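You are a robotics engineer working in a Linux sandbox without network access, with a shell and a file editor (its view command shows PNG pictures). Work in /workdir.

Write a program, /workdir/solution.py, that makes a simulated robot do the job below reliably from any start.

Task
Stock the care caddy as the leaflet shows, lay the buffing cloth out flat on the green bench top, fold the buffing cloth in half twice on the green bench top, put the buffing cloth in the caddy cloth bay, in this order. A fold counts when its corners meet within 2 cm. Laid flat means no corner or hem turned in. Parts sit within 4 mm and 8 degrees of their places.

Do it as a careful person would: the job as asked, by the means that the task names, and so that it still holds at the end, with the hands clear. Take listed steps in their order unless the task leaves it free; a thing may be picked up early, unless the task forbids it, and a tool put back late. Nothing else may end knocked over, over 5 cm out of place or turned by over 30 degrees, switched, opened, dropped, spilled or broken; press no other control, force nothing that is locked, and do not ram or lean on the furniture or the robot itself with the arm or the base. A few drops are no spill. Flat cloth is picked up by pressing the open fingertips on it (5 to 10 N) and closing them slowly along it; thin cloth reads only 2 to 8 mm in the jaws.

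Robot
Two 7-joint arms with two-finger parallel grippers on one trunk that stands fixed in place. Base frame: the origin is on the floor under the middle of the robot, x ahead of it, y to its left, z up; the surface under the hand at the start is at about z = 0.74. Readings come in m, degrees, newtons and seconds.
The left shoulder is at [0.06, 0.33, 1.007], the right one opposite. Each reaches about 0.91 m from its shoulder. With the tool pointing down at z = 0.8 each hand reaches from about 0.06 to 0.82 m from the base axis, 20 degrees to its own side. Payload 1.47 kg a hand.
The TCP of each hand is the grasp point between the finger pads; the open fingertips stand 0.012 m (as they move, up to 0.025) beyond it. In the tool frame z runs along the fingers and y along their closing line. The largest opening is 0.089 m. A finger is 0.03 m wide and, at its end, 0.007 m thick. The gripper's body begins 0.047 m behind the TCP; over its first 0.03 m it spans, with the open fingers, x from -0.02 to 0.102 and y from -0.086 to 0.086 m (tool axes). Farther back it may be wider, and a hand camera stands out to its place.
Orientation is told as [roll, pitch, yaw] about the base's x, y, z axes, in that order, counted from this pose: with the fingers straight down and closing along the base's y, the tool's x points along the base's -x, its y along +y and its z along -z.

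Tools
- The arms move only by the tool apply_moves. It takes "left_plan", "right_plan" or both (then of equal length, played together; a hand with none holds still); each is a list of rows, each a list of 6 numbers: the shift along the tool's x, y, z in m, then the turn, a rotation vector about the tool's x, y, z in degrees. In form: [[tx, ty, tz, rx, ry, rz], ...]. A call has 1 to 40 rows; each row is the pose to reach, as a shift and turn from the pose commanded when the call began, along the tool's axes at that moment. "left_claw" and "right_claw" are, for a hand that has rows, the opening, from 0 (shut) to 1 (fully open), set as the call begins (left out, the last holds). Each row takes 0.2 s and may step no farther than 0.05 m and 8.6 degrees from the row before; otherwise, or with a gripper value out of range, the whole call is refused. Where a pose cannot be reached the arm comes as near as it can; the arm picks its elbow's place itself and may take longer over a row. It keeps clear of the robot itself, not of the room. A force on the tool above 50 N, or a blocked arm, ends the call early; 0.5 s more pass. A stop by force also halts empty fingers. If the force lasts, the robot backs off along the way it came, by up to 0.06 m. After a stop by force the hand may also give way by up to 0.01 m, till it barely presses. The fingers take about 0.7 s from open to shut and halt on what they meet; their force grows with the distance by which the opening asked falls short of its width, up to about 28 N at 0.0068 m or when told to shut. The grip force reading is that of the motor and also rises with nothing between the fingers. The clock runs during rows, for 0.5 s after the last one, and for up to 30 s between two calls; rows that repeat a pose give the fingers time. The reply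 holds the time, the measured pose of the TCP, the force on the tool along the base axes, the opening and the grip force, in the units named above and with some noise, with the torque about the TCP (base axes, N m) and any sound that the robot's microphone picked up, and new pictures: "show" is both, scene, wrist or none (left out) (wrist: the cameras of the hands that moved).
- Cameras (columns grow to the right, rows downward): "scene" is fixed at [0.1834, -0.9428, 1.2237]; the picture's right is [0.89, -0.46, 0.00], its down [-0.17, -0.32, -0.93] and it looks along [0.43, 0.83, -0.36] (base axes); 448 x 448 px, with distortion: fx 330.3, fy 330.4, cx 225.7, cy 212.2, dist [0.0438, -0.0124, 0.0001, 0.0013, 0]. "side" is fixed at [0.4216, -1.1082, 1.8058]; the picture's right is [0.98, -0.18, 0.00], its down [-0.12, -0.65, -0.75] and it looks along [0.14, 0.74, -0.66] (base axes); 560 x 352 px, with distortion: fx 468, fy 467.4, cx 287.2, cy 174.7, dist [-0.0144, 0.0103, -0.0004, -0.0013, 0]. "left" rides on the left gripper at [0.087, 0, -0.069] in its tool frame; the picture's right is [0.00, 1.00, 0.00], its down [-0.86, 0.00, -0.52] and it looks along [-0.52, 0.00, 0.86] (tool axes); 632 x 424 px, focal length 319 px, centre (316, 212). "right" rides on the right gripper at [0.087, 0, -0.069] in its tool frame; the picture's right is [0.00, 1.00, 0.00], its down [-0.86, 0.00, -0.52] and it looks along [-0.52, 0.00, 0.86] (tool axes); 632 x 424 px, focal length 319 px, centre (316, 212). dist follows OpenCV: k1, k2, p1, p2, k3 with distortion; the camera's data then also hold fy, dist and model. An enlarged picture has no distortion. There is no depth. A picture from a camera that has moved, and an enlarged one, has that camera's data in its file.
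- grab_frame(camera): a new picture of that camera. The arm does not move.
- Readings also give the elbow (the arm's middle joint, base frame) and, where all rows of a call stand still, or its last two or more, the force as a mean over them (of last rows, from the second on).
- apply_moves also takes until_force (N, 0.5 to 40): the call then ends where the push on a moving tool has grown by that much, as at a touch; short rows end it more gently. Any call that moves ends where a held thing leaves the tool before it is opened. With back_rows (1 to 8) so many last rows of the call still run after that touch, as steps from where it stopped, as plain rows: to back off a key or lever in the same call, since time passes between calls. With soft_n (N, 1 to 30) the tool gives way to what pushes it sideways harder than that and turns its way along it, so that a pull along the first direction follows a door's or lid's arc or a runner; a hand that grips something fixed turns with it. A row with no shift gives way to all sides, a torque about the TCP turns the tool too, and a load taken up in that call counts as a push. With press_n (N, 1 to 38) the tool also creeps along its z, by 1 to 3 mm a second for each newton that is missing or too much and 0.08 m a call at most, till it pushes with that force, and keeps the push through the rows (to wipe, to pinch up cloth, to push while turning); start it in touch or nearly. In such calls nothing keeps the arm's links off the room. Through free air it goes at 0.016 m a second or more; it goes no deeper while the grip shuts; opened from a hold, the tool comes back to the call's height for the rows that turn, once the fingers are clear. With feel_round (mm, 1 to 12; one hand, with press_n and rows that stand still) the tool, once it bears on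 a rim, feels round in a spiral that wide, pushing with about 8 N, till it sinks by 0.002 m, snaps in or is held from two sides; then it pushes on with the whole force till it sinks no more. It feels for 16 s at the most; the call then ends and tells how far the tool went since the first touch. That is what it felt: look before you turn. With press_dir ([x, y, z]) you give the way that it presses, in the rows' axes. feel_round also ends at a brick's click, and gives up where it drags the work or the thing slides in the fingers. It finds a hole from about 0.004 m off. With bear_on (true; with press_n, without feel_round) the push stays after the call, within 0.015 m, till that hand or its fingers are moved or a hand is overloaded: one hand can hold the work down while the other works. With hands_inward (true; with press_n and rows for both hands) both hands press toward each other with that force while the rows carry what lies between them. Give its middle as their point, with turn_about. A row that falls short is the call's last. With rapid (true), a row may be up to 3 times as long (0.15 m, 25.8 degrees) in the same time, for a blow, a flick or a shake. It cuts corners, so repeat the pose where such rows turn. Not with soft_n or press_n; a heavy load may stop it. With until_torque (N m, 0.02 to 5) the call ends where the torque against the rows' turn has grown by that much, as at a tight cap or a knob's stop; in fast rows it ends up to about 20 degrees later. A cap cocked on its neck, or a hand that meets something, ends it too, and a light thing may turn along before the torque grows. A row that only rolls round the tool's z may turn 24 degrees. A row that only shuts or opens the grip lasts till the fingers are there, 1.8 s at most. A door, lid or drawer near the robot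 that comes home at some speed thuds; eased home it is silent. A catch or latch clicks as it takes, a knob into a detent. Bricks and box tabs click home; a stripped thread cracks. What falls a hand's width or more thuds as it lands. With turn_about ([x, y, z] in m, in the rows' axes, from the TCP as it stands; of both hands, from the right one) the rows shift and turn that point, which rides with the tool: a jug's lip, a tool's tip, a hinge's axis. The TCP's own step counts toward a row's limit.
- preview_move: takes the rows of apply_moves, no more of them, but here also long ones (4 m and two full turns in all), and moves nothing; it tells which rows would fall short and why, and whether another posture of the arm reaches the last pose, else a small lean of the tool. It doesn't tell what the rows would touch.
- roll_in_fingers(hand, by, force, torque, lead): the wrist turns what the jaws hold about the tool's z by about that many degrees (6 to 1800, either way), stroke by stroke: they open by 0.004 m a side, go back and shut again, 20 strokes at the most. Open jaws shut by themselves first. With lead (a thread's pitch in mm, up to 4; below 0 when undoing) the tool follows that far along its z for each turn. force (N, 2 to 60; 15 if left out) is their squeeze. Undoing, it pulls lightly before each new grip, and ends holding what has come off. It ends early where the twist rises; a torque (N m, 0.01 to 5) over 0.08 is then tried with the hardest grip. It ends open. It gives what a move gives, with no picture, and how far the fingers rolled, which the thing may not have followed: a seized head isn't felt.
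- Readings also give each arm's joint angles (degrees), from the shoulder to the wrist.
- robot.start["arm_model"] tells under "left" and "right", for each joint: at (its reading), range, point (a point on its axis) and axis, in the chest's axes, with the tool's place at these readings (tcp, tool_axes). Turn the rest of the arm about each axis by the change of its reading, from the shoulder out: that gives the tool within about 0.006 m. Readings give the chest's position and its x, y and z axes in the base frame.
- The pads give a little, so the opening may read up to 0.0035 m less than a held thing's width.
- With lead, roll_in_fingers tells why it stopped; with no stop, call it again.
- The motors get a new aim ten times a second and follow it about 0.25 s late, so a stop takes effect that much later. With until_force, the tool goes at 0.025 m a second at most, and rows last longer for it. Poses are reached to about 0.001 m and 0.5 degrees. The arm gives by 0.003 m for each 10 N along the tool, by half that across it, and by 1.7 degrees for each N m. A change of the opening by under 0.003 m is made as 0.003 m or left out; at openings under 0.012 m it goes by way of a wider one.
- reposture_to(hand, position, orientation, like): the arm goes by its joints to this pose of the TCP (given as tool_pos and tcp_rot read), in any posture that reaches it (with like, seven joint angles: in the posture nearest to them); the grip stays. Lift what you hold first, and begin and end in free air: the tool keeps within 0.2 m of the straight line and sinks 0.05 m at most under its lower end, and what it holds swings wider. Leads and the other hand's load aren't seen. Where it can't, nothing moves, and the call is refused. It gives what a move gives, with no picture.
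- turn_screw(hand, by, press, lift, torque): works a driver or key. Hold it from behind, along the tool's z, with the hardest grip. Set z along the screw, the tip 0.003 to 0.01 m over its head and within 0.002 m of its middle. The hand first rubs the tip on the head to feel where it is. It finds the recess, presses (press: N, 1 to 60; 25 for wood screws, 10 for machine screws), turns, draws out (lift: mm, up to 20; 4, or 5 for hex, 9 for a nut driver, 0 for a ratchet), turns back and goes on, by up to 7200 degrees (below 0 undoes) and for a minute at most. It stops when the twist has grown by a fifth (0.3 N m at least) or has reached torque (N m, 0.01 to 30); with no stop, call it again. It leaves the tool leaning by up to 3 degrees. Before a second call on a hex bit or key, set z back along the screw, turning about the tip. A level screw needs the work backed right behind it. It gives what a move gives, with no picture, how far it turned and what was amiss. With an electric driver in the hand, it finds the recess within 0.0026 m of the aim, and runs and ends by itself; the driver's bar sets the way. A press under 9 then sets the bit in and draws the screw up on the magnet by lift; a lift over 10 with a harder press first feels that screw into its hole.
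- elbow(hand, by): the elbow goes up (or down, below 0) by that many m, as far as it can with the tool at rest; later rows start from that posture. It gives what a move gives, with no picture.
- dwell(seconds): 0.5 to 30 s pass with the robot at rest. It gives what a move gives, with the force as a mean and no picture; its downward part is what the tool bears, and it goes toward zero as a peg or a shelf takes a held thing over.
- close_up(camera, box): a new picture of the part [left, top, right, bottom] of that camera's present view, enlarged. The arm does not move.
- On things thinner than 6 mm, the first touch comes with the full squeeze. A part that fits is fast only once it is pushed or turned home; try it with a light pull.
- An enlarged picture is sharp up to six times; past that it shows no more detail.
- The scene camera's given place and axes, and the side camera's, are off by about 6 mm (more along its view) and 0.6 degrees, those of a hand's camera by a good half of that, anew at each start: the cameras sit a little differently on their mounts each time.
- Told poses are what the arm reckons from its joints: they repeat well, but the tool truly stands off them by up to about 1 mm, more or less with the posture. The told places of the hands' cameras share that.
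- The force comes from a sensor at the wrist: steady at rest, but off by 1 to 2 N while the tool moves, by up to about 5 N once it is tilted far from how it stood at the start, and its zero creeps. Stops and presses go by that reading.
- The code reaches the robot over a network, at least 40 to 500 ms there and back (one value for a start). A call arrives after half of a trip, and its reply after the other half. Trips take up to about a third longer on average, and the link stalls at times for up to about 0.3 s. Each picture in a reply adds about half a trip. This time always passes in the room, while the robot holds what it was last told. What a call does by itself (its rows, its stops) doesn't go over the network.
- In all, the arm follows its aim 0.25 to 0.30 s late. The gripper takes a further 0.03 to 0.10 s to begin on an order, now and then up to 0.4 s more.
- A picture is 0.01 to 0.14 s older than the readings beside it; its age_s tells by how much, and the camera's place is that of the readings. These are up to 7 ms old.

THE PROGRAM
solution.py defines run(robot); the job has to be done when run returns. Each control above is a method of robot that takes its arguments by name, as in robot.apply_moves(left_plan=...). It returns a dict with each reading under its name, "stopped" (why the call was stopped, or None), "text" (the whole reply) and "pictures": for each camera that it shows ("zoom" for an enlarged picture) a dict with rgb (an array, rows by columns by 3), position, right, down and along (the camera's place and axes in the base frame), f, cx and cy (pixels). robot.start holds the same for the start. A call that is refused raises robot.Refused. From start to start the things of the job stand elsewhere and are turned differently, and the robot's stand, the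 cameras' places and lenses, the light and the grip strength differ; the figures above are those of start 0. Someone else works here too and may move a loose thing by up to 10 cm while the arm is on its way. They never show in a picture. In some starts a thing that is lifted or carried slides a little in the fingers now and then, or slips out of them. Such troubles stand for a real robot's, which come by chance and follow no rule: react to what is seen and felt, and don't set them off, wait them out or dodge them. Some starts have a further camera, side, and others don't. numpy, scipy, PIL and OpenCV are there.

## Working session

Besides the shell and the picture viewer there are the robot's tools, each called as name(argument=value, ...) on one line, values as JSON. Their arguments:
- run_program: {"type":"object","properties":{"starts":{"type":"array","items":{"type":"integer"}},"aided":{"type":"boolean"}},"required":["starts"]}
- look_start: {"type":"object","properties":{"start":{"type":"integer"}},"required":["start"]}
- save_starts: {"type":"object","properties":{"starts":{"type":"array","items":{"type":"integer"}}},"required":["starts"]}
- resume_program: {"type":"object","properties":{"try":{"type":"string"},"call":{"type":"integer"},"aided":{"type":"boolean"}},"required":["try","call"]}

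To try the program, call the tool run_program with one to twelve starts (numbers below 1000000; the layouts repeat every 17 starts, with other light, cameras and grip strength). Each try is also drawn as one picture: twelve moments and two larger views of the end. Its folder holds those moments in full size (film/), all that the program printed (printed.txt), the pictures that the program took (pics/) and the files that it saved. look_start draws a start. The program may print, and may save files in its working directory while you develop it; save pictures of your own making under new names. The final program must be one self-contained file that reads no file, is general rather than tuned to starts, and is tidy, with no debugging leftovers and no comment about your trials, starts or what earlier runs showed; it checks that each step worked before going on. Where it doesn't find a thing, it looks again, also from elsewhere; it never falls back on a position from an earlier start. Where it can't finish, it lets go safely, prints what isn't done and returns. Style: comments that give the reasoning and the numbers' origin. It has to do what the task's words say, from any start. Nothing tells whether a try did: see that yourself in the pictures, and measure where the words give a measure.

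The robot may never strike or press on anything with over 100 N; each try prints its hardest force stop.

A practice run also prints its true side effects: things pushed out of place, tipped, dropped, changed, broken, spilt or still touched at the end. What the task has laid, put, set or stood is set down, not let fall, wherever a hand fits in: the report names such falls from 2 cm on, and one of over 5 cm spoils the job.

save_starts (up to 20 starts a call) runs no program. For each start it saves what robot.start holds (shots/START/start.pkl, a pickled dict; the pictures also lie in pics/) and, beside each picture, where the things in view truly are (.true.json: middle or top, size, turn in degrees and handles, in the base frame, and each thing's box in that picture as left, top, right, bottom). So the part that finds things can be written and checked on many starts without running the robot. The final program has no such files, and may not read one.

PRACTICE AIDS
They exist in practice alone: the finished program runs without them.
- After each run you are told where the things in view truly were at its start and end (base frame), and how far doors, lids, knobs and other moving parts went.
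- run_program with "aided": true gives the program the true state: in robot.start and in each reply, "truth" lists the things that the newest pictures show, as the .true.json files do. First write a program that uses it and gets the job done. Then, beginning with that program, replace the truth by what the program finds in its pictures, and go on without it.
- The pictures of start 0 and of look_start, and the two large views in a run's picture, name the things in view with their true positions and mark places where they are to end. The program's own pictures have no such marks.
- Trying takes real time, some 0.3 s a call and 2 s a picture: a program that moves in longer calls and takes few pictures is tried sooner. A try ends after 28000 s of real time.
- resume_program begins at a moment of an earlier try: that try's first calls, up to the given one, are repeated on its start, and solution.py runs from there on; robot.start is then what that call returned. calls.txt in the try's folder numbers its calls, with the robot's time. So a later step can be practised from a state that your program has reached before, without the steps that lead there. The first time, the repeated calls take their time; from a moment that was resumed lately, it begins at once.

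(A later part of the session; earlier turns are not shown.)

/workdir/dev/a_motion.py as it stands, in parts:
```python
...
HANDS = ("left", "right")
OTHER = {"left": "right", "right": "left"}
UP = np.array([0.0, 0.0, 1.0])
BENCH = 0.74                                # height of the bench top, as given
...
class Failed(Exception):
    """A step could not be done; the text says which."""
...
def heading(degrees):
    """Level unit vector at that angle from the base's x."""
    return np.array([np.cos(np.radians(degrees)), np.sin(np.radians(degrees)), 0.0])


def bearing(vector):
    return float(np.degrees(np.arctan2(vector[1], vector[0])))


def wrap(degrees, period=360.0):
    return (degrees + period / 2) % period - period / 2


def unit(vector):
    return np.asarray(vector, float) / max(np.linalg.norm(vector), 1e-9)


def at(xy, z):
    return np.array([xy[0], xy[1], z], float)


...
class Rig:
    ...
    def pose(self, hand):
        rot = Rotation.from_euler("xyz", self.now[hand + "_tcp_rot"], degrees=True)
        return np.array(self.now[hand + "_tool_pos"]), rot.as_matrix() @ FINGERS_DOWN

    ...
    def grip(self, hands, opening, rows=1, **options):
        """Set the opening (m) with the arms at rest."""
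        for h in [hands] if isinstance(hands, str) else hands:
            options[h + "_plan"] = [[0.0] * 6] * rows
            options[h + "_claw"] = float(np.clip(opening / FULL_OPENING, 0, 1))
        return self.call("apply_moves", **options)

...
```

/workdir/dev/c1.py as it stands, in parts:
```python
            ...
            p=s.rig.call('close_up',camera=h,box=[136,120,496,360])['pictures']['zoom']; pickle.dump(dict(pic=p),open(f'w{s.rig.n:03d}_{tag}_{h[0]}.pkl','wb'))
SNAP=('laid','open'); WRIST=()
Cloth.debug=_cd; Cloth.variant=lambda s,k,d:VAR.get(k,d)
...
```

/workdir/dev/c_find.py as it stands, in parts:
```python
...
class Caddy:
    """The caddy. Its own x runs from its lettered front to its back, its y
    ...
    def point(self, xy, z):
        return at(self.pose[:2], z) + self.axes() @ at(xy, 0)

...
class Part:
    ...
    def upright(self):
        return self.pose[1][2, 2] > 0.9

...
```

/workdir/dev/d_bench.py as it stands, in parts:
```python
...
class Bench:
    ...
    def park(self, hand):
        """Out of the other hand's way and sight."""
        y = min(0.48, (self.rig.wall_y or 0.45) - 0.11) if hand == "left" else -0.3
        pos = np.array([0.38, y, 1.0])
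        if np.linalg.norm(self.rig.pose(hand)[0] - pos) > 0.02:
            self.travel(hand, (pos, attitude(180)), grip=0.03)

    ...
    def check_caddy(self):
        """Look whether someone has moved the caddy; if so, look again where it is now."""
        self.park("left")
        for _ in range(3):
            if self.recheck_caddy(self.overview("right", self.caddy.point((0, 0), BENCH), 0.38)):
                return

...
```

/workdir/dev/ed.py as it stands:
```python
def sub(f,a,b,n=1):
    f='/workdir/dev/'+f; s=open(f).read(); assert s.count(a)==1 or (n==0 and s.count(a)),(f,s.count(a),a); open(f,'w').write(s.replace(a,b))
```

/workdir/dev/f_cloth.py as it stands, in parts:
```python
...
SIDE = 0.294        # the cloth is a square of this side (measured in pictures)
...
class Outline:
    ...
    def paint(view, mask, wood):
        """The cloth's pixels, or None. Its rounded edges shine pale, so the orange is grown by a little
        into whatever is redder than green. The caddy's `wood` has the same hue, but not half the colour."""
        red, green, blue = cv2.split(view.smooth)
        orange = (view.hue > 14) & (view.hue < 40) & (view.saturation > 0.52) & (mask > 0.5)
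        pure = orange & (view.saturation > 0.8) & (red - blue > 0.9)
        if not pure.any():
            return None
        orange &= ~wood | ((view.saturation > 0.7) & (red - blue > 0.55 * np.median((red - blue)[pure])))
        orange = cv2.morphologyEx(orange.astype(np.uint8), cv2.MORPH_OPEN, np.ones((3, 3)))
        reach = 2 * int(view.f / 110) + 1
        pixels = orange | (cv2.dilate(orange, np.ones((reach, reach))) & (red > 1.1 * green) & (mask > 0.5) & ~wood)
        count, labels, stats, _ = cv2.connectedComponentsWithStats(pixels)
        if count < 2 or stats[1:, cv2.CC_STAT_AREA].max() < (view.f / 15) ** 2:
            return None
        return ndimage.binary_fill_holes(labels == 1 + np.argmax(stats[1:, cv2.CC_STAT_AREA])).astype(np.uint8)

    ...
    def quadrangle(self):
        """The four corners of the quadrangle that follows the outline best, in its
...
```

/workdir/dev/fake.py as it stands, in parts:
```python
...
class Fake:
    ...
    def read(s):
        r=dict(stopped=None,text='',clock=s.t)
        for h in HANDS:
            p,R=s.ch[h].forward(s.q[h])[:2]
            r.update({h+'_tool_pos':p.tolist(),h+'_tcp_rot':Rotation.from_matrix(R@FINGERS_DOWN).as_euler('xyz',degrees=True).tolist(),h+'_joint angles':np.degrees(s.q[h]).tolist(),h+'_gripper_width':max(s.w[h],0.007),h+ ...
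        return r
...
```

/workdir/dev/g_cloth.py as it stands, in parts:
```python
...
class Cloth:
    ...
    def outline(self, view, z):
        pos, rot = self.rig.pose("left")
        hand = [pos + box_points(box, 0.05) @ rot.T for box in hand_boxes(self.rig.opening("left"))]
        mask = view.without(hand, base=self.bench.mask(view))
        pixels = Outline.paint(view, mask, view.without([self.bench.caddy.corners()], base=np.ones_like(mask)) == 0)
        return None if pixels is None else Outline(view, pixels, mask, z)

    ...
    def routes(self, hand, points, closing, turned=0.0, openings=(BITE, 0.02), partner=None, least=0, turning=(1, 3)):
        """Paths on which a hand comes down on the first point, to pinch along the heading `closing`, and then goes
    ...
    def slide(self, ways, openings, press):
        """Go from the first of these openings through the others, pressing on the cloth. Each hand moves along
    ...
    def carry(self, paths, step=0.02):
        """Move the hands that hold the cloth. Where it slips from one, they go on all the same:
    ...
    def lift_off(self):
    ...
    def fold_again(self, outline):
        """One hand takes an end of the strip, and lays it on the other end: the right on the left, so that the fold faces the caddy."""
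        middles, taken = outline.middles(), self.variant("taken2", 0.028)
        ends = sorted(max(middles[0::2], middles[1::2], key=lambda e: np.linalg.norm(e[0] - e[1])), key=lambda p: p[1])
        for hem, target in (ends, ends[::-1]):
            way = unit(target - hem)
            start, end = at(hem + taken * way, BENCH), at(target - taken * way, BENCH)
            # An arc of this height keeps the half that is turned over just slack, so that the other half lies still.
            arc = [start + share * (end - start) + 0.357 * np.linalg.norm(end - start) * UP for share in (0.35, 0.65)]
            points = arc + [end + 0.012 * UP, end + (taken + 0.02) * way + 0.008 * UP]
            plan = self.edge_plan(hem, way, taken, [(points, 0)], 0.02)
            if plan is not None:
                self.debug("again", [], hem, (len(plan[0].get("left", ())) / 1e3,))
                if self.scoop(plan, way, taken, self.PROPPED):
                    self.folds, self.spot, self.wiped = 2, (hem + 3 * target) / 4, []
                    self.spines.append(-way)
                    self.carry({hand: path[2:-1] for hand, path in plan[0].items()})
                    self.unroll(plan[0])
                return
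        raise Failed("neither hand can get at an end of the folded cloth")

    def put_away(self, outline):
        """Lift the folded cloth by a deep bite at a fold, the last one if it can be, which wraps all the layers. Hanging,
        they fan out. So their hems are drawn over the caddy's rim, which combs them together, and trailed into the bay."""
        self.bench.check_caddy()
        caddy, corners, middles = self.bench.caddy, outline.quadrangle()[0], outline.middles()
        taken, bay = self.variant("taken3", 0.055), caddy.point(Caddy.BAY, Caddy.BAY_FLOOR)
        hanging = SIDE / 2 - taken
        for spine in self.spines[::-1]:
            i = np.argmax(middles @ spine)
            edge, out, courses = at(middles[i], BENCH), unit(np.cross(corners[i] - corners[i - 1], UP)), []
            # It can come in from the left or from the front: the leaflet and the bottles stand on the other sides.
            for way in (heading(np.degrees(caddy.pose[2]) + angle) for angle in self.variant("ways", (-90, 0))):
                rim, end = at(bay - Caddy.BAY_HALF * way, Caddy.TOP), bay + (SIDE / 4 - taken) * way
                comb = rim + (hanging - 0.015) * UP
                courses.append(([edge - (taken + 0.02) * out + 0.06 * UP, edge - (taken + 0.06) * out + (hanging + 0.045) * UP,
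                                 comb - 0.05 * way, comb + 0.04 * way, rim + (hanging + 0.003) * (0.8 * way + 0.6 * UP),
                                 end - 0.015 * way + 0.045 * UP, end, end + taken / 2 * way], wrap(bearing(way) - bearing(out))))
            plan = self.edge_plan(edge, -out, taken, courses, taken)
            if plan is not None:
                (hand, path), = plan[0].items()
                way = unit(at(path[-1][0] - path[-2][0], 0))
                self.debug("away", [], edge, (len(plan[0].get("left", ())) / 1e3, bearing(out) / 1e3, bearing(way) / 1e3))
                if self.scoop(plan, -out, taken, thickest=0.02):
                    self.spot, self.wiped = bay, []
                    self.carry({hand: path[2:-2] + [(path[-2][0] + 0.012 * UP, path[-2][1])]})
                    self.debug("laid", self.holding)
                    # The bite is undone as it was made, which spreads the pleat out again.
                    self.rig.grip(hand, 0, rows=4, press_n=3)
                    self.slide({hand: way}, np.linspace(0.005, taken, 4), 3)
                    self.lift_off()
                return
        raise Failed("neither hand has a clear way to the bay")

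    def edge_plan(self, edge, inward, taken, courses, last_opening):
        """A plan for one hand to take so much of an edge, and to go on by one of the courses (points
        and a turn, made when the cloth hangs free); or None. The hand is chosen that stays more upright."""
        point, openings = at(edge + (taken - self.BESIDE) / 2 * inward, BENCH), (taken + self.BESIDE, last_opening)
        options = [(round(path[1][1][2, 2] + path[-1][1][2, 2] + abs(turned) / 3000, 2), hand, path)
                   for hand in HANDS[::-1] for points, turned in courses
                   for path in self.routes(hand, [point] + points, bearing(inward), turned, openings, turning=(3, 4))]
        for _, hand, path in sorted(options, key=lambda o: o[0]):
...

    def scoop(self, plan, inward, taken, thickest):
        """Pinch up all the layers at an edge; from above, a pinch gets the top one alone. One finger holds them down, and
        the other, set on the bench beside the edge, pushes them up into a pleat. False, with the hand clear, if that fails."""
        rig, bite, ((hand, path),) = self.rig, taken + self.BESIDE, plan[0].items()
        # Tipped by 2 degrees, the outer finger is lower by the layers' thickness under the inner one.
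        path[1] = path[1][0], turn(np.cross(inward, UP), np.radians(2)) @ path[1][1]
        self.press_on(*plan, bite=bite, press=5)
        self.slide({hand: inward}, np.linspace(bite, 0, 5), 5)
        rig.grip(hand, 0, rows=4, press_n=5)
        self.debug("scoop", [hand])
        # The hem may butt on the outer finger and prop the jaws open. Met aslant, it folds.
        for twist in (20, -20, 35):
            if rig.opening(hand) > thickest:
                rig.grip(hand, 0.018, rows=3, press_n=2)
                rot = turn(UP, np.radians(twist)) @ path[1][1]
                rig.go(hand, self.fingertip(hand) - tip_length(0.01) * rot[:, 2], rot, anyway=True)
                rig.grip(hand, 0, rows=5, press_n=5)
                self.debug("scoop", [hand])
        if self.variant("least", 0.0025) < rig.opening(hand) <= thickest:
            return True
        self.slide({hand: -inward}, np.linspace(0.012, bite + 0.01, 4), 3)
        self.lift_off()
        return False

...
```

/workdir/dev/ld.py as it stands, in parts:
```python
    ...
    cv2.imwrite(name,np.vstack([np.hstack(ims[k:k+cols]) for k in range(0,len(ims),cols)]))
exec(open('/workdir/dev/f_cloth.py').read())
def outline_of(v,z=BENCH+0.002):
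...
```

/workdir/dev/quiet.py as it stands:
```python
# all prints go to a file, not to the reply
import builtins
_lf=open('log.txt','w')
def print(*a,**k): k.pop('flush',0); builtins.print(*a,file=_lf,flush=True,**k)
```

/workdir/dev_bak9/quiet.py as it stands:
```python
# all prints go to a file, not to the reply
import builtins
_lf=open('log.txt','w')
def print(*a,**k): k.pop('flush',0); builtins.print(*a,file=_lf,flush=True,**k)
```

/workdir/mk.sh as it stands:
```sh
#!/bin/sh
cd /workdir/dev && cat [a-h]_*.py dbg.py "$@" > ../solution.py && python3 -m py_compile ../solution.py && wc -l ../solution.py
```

View /workdir/v/a.png

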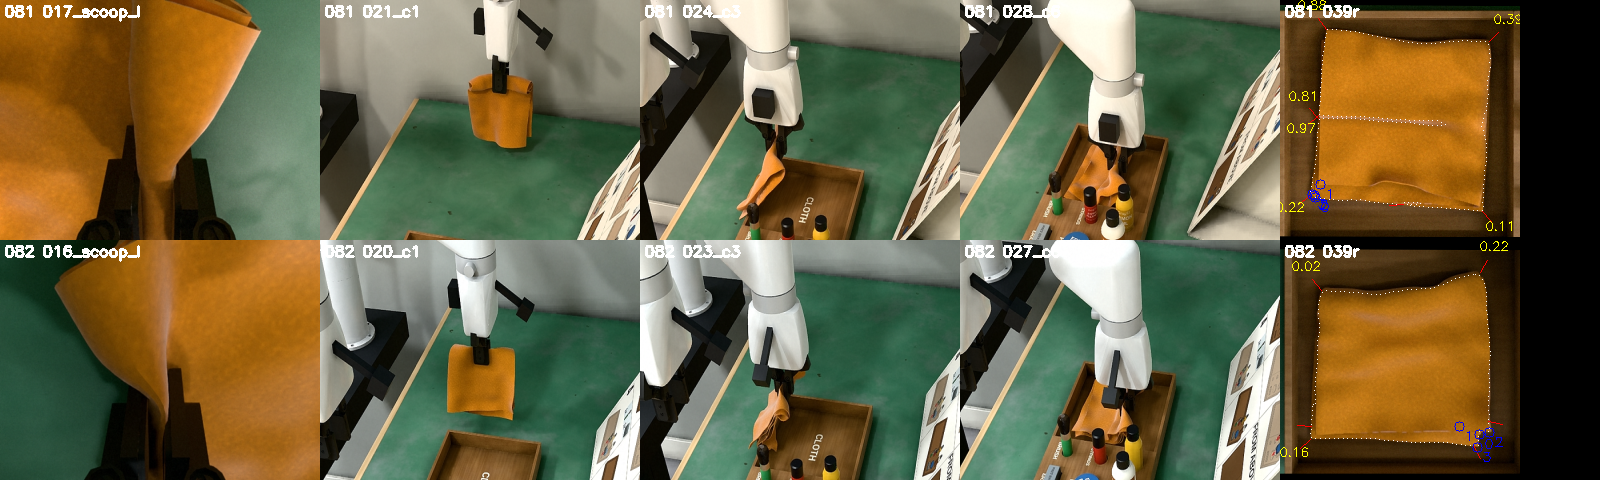

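```bash
cd /workdir && cat > /tmp/e.py <<'EOF'
exec(open('/workdir/dev/ed.py').read())
s=open('/workdir/dev/g_cloth.py').read()
a=s.index('    def put_away(self, outline):'); b=s.index('    def scoop(')
s=s[:a]+'''    def put_away(self, outline):
        """Lift the folded cloth by a deep bite at a fold, the last one if it can be, which wraps all the layers. Hanging,
        they fan out. So their hems are drawn over the caddy's rim, which combs them together, and trailed into the bay.
        It comes in from the front, where the opening hand stays clear of the bottles."""
        self.bench.check_caddy()
        caddy, corners, middles = self.bench.caddy, outline.quadrangle()[0], outline.middles()
        bay, way = caddy.point(Caddy.BAY, Caddy.BAY_FLOOR), heading(np.degrees(caddy.pose[2]))
        taken = self.variant("taken3", 0.055)
        rim, end, hanging = at(bay - Caddy.BAY_HALF * way, Caddy.TOP), bay + (SIDE / 4 - taken) * way, SIDE / 2 - taken
        comb = rim + (hanging - self.variant("lap", 0.015)) * UP
        for spine in self.spines[::-1]:
            i = np.argmax(middles @ spine)
            edge, out = at(middles[i], BENCH), unit(np.cross(corners[i] - corners[i - 1], UP))
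            points = [edge - (taken + 0.02) * out + 0.06 * UP, edge - (taken + 0.06) * out + (hanging + 0.045) * UP,
                      comb - 0.05 * way, comb + 0.04 * way, rim + (hanging + 0.003) * (0.8 * way + 0.6 * UP),
                      end - 0.015 * way + 0.045 * UP, end + taken / 2 * way]
            plan = self.edge_plan(edge, -out, taken, points, wrap(bearing(way) - bearing(out)), taken)
            if plan is not None:
                (hand, path), = plan[0].items()
                self.debug("away", [], edge, (len(plan[0].get("left", ())) / 1e3, bearing(out) / 1e3))
                if self.scoop(plan, -out, taken, thickest=0.02):
                    self.spot, self.wiped = bay, []
                    self.carry({hand: path[2:-1] + [(path[-1][0] - taken / 2 * way + 0.012 * UP, path[-1][1])]})
                    self.debug("laid", self.holding)
                    # The bite is undone as it was made, which spreads the pleat out again.
                    self.rig.grip(hand, 0, rows=4, press_n=3)
                    self.slide({hand: way}, np.linspace(0.005, taken, 4), 3)
                    self.lift_off()
                return
        raise Failed("neither hand has a clear way to the bay")

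    def edge_plan(self, edge, inward, taken, points, turned, last_opening):
        """A plan for one hand to take so much of an edge and to go on through the points; or None. It
        turns when the cloth hangs free. The hand is chosen that stays more upright."""
        points, openings = [at(edge + (taken - self.BESIDE) / 2 * inward, BENCH)] + points, (taken + self.BESIDE, last_opening)
        options = [(round(path[1][1][2, 2] + path[-1][1][2, 2], 2), hand, path) for hand in HANDS[::-1]
                   for path in self.routes(hand, points, bearing(inward), turned, openings, turning=(3, 4))]
        for _, hand, path in sorted(options, key=lambda o: o[0]):
            self.bench.park(OTHER[hand])
            plan = self.plan({hand: [path]})
            if plan is not None:
                return plan
        return None

'''+s[b:]
open('/workdir/dev/g_cloth.py','w').write(s)
sub('g_cloth.py','self.edge_plan(hem, way, taken, [(points, 0)], 0.02)','self.edge_plan(hem, way, taken, points, 0, 0.02)')
sub('f_cloth.py','''        count, labels, stats, _ = cv2.connectedComponentsWithStats(pixels)
''','''        pixels = cv2.morphologyEx(pixels, cv2.MORPH_CLOSE, np.ones((reach, reach)))     # over the shade in a crease
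        count, labels, stats, _ = cv2.connectedComponentsWithStats(pixels)
''')
EOF
python3 /tmp/e.py && (for k in "0 1 2 5 7 8" "10 11 12 15 14 13"; do F=1 python3 dev/t_plan.py $k > /tmp/pl_$(echo $k | tr ' ' _).txt 2>&1 & done; wait; cat /tmp/pl_*_*.txt | grep -e start -e bay -e FAIL); cat dev/dbg.py dev/ld.py dev/sum.py dev/story.py
```

```text
start 0 0.278 0.014 [ 0.762 -0.12   0.247]
  bay view [ 0.06 -0.08]  [9, -90]   l:yaw180 ln2 sw-38   l:yaw270 ln0 sw-68 -> None cpu1.2 sim45 rep3
start 1 0.378 0.014 [ 0.827 -0.004  0.382]
  bay view [-0.02 -0.01]  [0, -90]   r:yaw180 ln10 sw5   r:yaw270 ln0 sw-4 -> None cpu2.8 sim47 rep4
start 2 0.328 0.014 [ 0.795 -0.02  -0.157]
  bay view [ 0.06 -0.05]  [0, -90]   r:yaw180 ln2 sw-1   r:yaw270 ln0 sw-2 -> None cpu1.8 sim44 rep3
start 5 0.278 0.064 [ 0.737  0.028 -0.015]
  bay view [-0.02 -0.09]  [9, -90]   l:yaw180 ln2 sw-35   l:yaw270 ln0 sw-68 -> None cpu1.7 sim43 rep2
start 7 0.278 0.114 [ 0.745 -0.06  -0.007]
  bay view [-0.02 -0.09]  [9, -90]   l:yaw180 ln2 sw-28   l:yaw270 ln0 sw-64 -> None cpu2.3 sim45 rep3
start 8 0.328 0.064 [ 0.713 -0.112 -0.037]
  bay view [-0.02 -0.09]  [9, -90]   l:yaw180 ln2 sw-29   l:yaw270 ln0 sw-56 -> None cpu2.2 sim43 rep2
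start 10 0.428 0.014 [ 0.885 -0.14   0.232]
  bay view [-0.03 -0.08]  [0, -90]   r:yaw179 ln20 sw6   r:yaw270 ln0 sw-11 -> None cpu3.2 sim47 rep4
start 11 0.378 0.114 [0.837 0.076 0.247]
  bay view [-0.02 -0.09]  [9, -90]   l:yaw180 ln2 sw-33   l:yaw270 ln0 sw-56 -> None cpu2.1 sim46 rep3
start 12 0.278 0.214 [0.72  0.064 0.314]
  bay view [-0.02 -0.17]  [9, -90]   l:yaw180 ln2 sw-28   l:yaw270 ln0 sw-66 -> None cpu3.3 sim45 rep3
start 15 0.228 0.064 [0.654 0.028 0.105]
  bay view [-0.02 -0.09]  [9, -90]   l:yaw180 ln2 sw-28   l:yaw270 ln0 sw-67 -> None cpu1.6 sim43 rep2
start 14 0.428 0.014 [ 0.86  -0.016 -0.12 ]
  bay view [-0.03 -0.08]  [0, -90]   r:yaw179 ln20 sw6   r:yaw270 ln0 sw-11 -> None cpu3.6 sim47 rep4
start 13 0.378 0.114 [ 0.821 -0.016  0.045]
  bay view [-0.02 -0.09]  [9, -90]   l:yaw180 ln2 sw-33   l:yaw270 ln0 sw-56 -> None cpu2.1 sim46 rep3


# ======================= DEBUG =======================
import time,pickle,traceback
np.set_printoptions(precision=1,suppress=True,linewidth=170)
_Rig=Rig
class Rig(_Rig):
    def __init__(s,robot):
        super().__init__(robot); s.truth={}; s.t0=time.time(); s.n=0; s.note(robot.start); s.tag=''; s.log=[]
    def note(s,r):
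        for t in r.get('truth') or []: s.truth[t['name']]=t
    def call(s,name,**a):
        if name=='reposture_to' and np.abs(np.radians(a['like'])-s.joints()[a['hand']]).max()>1: print('   WIDE',s.n+1,a['hand'],np.degrees(s.joints()[a['hand']]).round(),np.round(a['like']),a['position'])
        try: r=super().call(name,**a)
        except s.robot.Refused as e: print('   REFUSED',name,e,a.get('hand'),a.get('like'),np.degrees(s.joints()[a.get('hand','left')])); raise
        s.note(r); s.n+=1
        if 'other arm' in r['text']: print('   ARMS',round(s.room(s.joints(),[]),3),[np.degrees(q).round().tolist() for q in s.joints().values()])
        for l in r['text'].split('\n'):
            if not l.startswith(('left_','right_','clock','chest','stops so far','taken','left joints allow','right joints allow')) and 'times; it has' not in l and 'as much as was asked' not in l and l.strip(): s.log.append(f'{s.n} {l}'); QUIET and any(q in l for q in QUIET) or print('   !',s.n,l[:160])
        return r
    def say(s,tag,h):
        r=s.now
        print(f"#{s.n} {tag} t={r['clock']} rt={time.time()-s.t0:.0f} {h[0]} p={r[h+'_tool_pos']} F={r[h+'_wrist_force']} w={r[h+'_gripper_width']} g={r[h+'_finger_force']} sw={np.degrees(Chain.swivel(s.chain[h].forward(s.joints()[h])[2])):.0f}",flush=True)
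    def cloth(s):
        t=s.truth['buffing cloth']; print('  cloth',t['own_corners'],t['lies_open'],t['top_z']); return np.array(t['own_corners'])
    def play(s,paths,**k):
        try: return super().play(paths,**k)
        except Failed:
            J=s.joints(); rows=s.rows({h:s.pose(h) for h in paths},paths,0.04,10.)
            for ps in zip(*rows.values()):
                J2=dict(J,**{h:s.chain[h].solve(J[h],*p) for h,p in zip(rows,ps)}); bad=any(q is None for q in J2.values())
                if bad or s.slack(J2,rows)<0 or s.room(J2,rows)<0.008:
                    print('   WHY',list(rows),[(p[0]*1000).round() for p in ps],[np.degrees(q).round() for q in J.values()],None if bad else (round(s.slack(J2,rows),2),round(s.room(J2,rows),3))); break
                J=J2
            raise
QUIET=[]
_hand_view=hand_view
def hand_view(rig,hand,reply=None):
    reply=reply or rig.call('grab_frame',camera=hand)
    v=_hand_view(rig,hand,reply); v.n=rig.n
    import sys
    pickle.dump(dict(pic=reply['pictures'].get('zoom') or reply['pictures'][hand],hand=hand,mount=rig.mount[hand],light=v.light,read={k:x for k,x in rig.now.items() if k not in('pictures','text')},truth=dict(rig.truth),who=sys._getframe(1).f_code.co_name),open(f'p{rig.n:03d}{hand[0]}.pkl','wb'))
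    return v
import sys,pickle,glob,json,time
exec(''.join(open(f'/workdir/dev/{n}.py').read() for n in ('a_motion','b_view','c_find')))
np.set_printoptions(precision=2,suppress=True,linewidth=170)
class FakeRobot: pass
def shot(s):
    d=pickle.load(open(f'/workdir/shots/{s}/start.pkl','rb')); T={}
    for f in glob.glob(f'/workdir/shots/{s}/pics/*.true.json'):
        for t in json.load(open(f))['things']: T[t['name']]=t
    r=FakeRobot(); r.start=d; g=Rig(r)
    return g,[hand_view(g,h,d) for h in HANDS],T
def load(f):
    d=pickle.load(open(f,'rb')); v=View(d['pic'],d['mount'],d['light']); h=d['hand']; r=d['read']
    rot=Rotation.from_euler('xyz',r[h+'_tcp_rot'],degrees=True).as_matrix()@FINGERS_DOWN; pos=np.array(r[h+'_tool_pos'])
    v.free=v.without([pos+box_points(b,0.02)@rot.T for b in hand_boxes(r[h+'_gripper_width'])[:10]],margin=4 if d['mount'].any() else 14)
    v.tool=pos,rot; v.d=d
    return v
def montage(ims,cols,name='v/a.png',size=(500,336)):
    ims=[cv2.resize(i,size,interpolation=cv2.INTER_AREA) for i in ims]
    while len(ims)%cols: ims.append(ims[0]*0)
    cv2.imwrite(name,np.vstack([np.hstack(ims[k:k+cols]) for k in range(0,len(ims),cols)]))
exec(open('/workdir/dev/f_cloth.py').read())
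def outline_of(v,z=BENCH+0.002):
    m=v.free.copy(); T=v.d['truth'].get('care caddy')
    cube=np.indices((2,2,2)).reshape(3,-1).T*2-1
    wood=v.without([np.array(T['centre'])+cube*[0.1,0.166,0.017]],base=np.ones_like(m))==0 if T else m<-1
    p=Outline.paint(v,m,wood); return None if p is None else Outline(v,p,m,z)
def draw_outline(v,o,truth=None,size=500,span=0.42,c=None,marks=()):
    c=o.middle if c is None else c; k=size/span
    G=np.stack(np.meshgrid(c[0]+(size/2-np.arange(size))/k,c[1]+(size/2-np.arange(size))/k,indexing='ij'),-1); G=np.dstack([G,np.full((size,size),c[2])])
    im=np.ascontiguousarray(v.sample(v.rgb,v.project(G))[:,:,::-1]); P=lambda p:(int(round(size/2-(p[1]-c[1])*k)),int(round(size/2-(p[0]-c[0])*k)))
    if o is not None:
        for p in o.points[::4]: cv2.circle(im,P(p),0,(255,255,255),-1)
        for t in o.tips():
            cv2.line(im,P(t.point),P(t.point-0.012*t.inward),(0,0,255),1); cv2.putText(im,'%.2f'%t.merit if t.merit>0.02 else '',P(t.point-0.022*t.inward+(0,0.012,0)),0,0.42,(0,255,255),1)
    for i,p in enumerate(truth if truth is not None else []):
        q=v.onto(v.project(np.array(p)),c[2]); cv2.circle(im,P(q),5,(255,0,0),1); cv2.putText(im,str(i),(P(q)[0]+5,P(q)[1]+14),0,0.45,(255,0,0),1)
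    for p in marks: cv2.drawMarker(im,P(p),(255,0,255),cv2.MARKER_CROSS,10,2)
    return im
import sys,glob,re
for d in sorted(glob.glob(f'/workdir/runs/{sys.argv[1]}_*'),key=lambda s:int(s.split('start')[1])):
    out=[]
    for l in open(d+'/log.txt'):
        if 'LOOK' in l:
            m=re.search(r'folds=(\w+) open=([\d.]+)',l); out.append(('F'+m[1]+':' if m[1]!='None' else '')+m[2].lstrip('0'))
        elif ' chose ' in l:
            v=eval('['+l.split('] [')[-1]); out.append(('I' if v[3] else 'a')+('<' if v[1]<0 else '>')+(str(v[0]) if v[0] else '')+('s' if v[2]<200 else ''))
        elif ' wipe ' in l: out.append('W%d'%l.count('['))
        elif ' fold ' in l: out.append('fold')
        elif ' away ' in l: out.append('away')
        elif ' trail ' in l: out.append('T')
        elif ' stretched' in l: out[-1]+='+'
        elif 'With the cloth' in l: out.append('!!'+l[16:50].strip())
        elif 'BOXED' in l: out.append('BOX')
        elif l.startswith('DONE'): out.append('DONE')
        elif l.startswith('rt'): out.append(l.strip())
        elif 'Error' in l or 'Failed:' in l: out.append('['+l.strip()[-60:]+']')
    print(d.split('/')[-1],' '.join(out))
# story.py RUN_startS [from [to]]: top views and side snapshots in order
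exec(open('/workdir/dev/ld.py').read())
import os
ims=[]; N=int(os.environ.get('N',330))
for spec in sys.argv[1:]:
    run,*r=spec.split(':'); lo=int(r[0]) if r and r[0] else 0; hi=int(r[1]) if len(r)>1 else 9999
    run=run.replace('/','_start')
    fs=sorted(glob.glob(f'runs/{run}/p*r.pkl')+([] if os.environ.get('TOP') else glob.glob(f'runs/{run}/x*.pkl')),key=lambda f:int(os.path.basename(f)[1:4]))
    for f in fs:
        b=os.path.basename(f); n=int(b[1:4])
        if not lo<=n<=hi: continue
        if b[0]=='x':
            im=pickle.load(open(f,'rb'))['pic']['rgb'][:,:,::-1]; h,w=im.shape[:2]; im=np.ascontiguousarray(im[:,max(w-h,0)//2:max(w-h,0)//2+h])
        else:
            d=pickle.load(open(f,'rb'))
            if d['who'] not in ('look','enlarged') or d['pic']['f']<345: continue
            v=load(f); o=outline_of(v)
            if o is None: continue
            im=draw_outline(v,o,d['truth'].get('buffing cloth',{}).get('own_corners'),size=N,span=max(0.25,np.ptp(o.points,axis=0).max()+0.07))
        im=cv2.resize(im,(N,N),interpolation=cv2.INTER_AREA); cv2.putText(im,run.split('start')[1]+' '+b[1:-4],(4,16),0,0.5,(255,255,255),2); ims.append(im)
montage(ims,min(1980//N,len(ims)),size=(N,N)); print(len(ims))
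```

```bash
cd /workdir && sed -i "s/^SNAP=('laid','open'); WRIST=()/SNAP=(); WRIST=('scoop',)/" dev/c1.py && ./mk.sh quiet.py r1.py c1.py
```

```text
2517 ../solution.py
```

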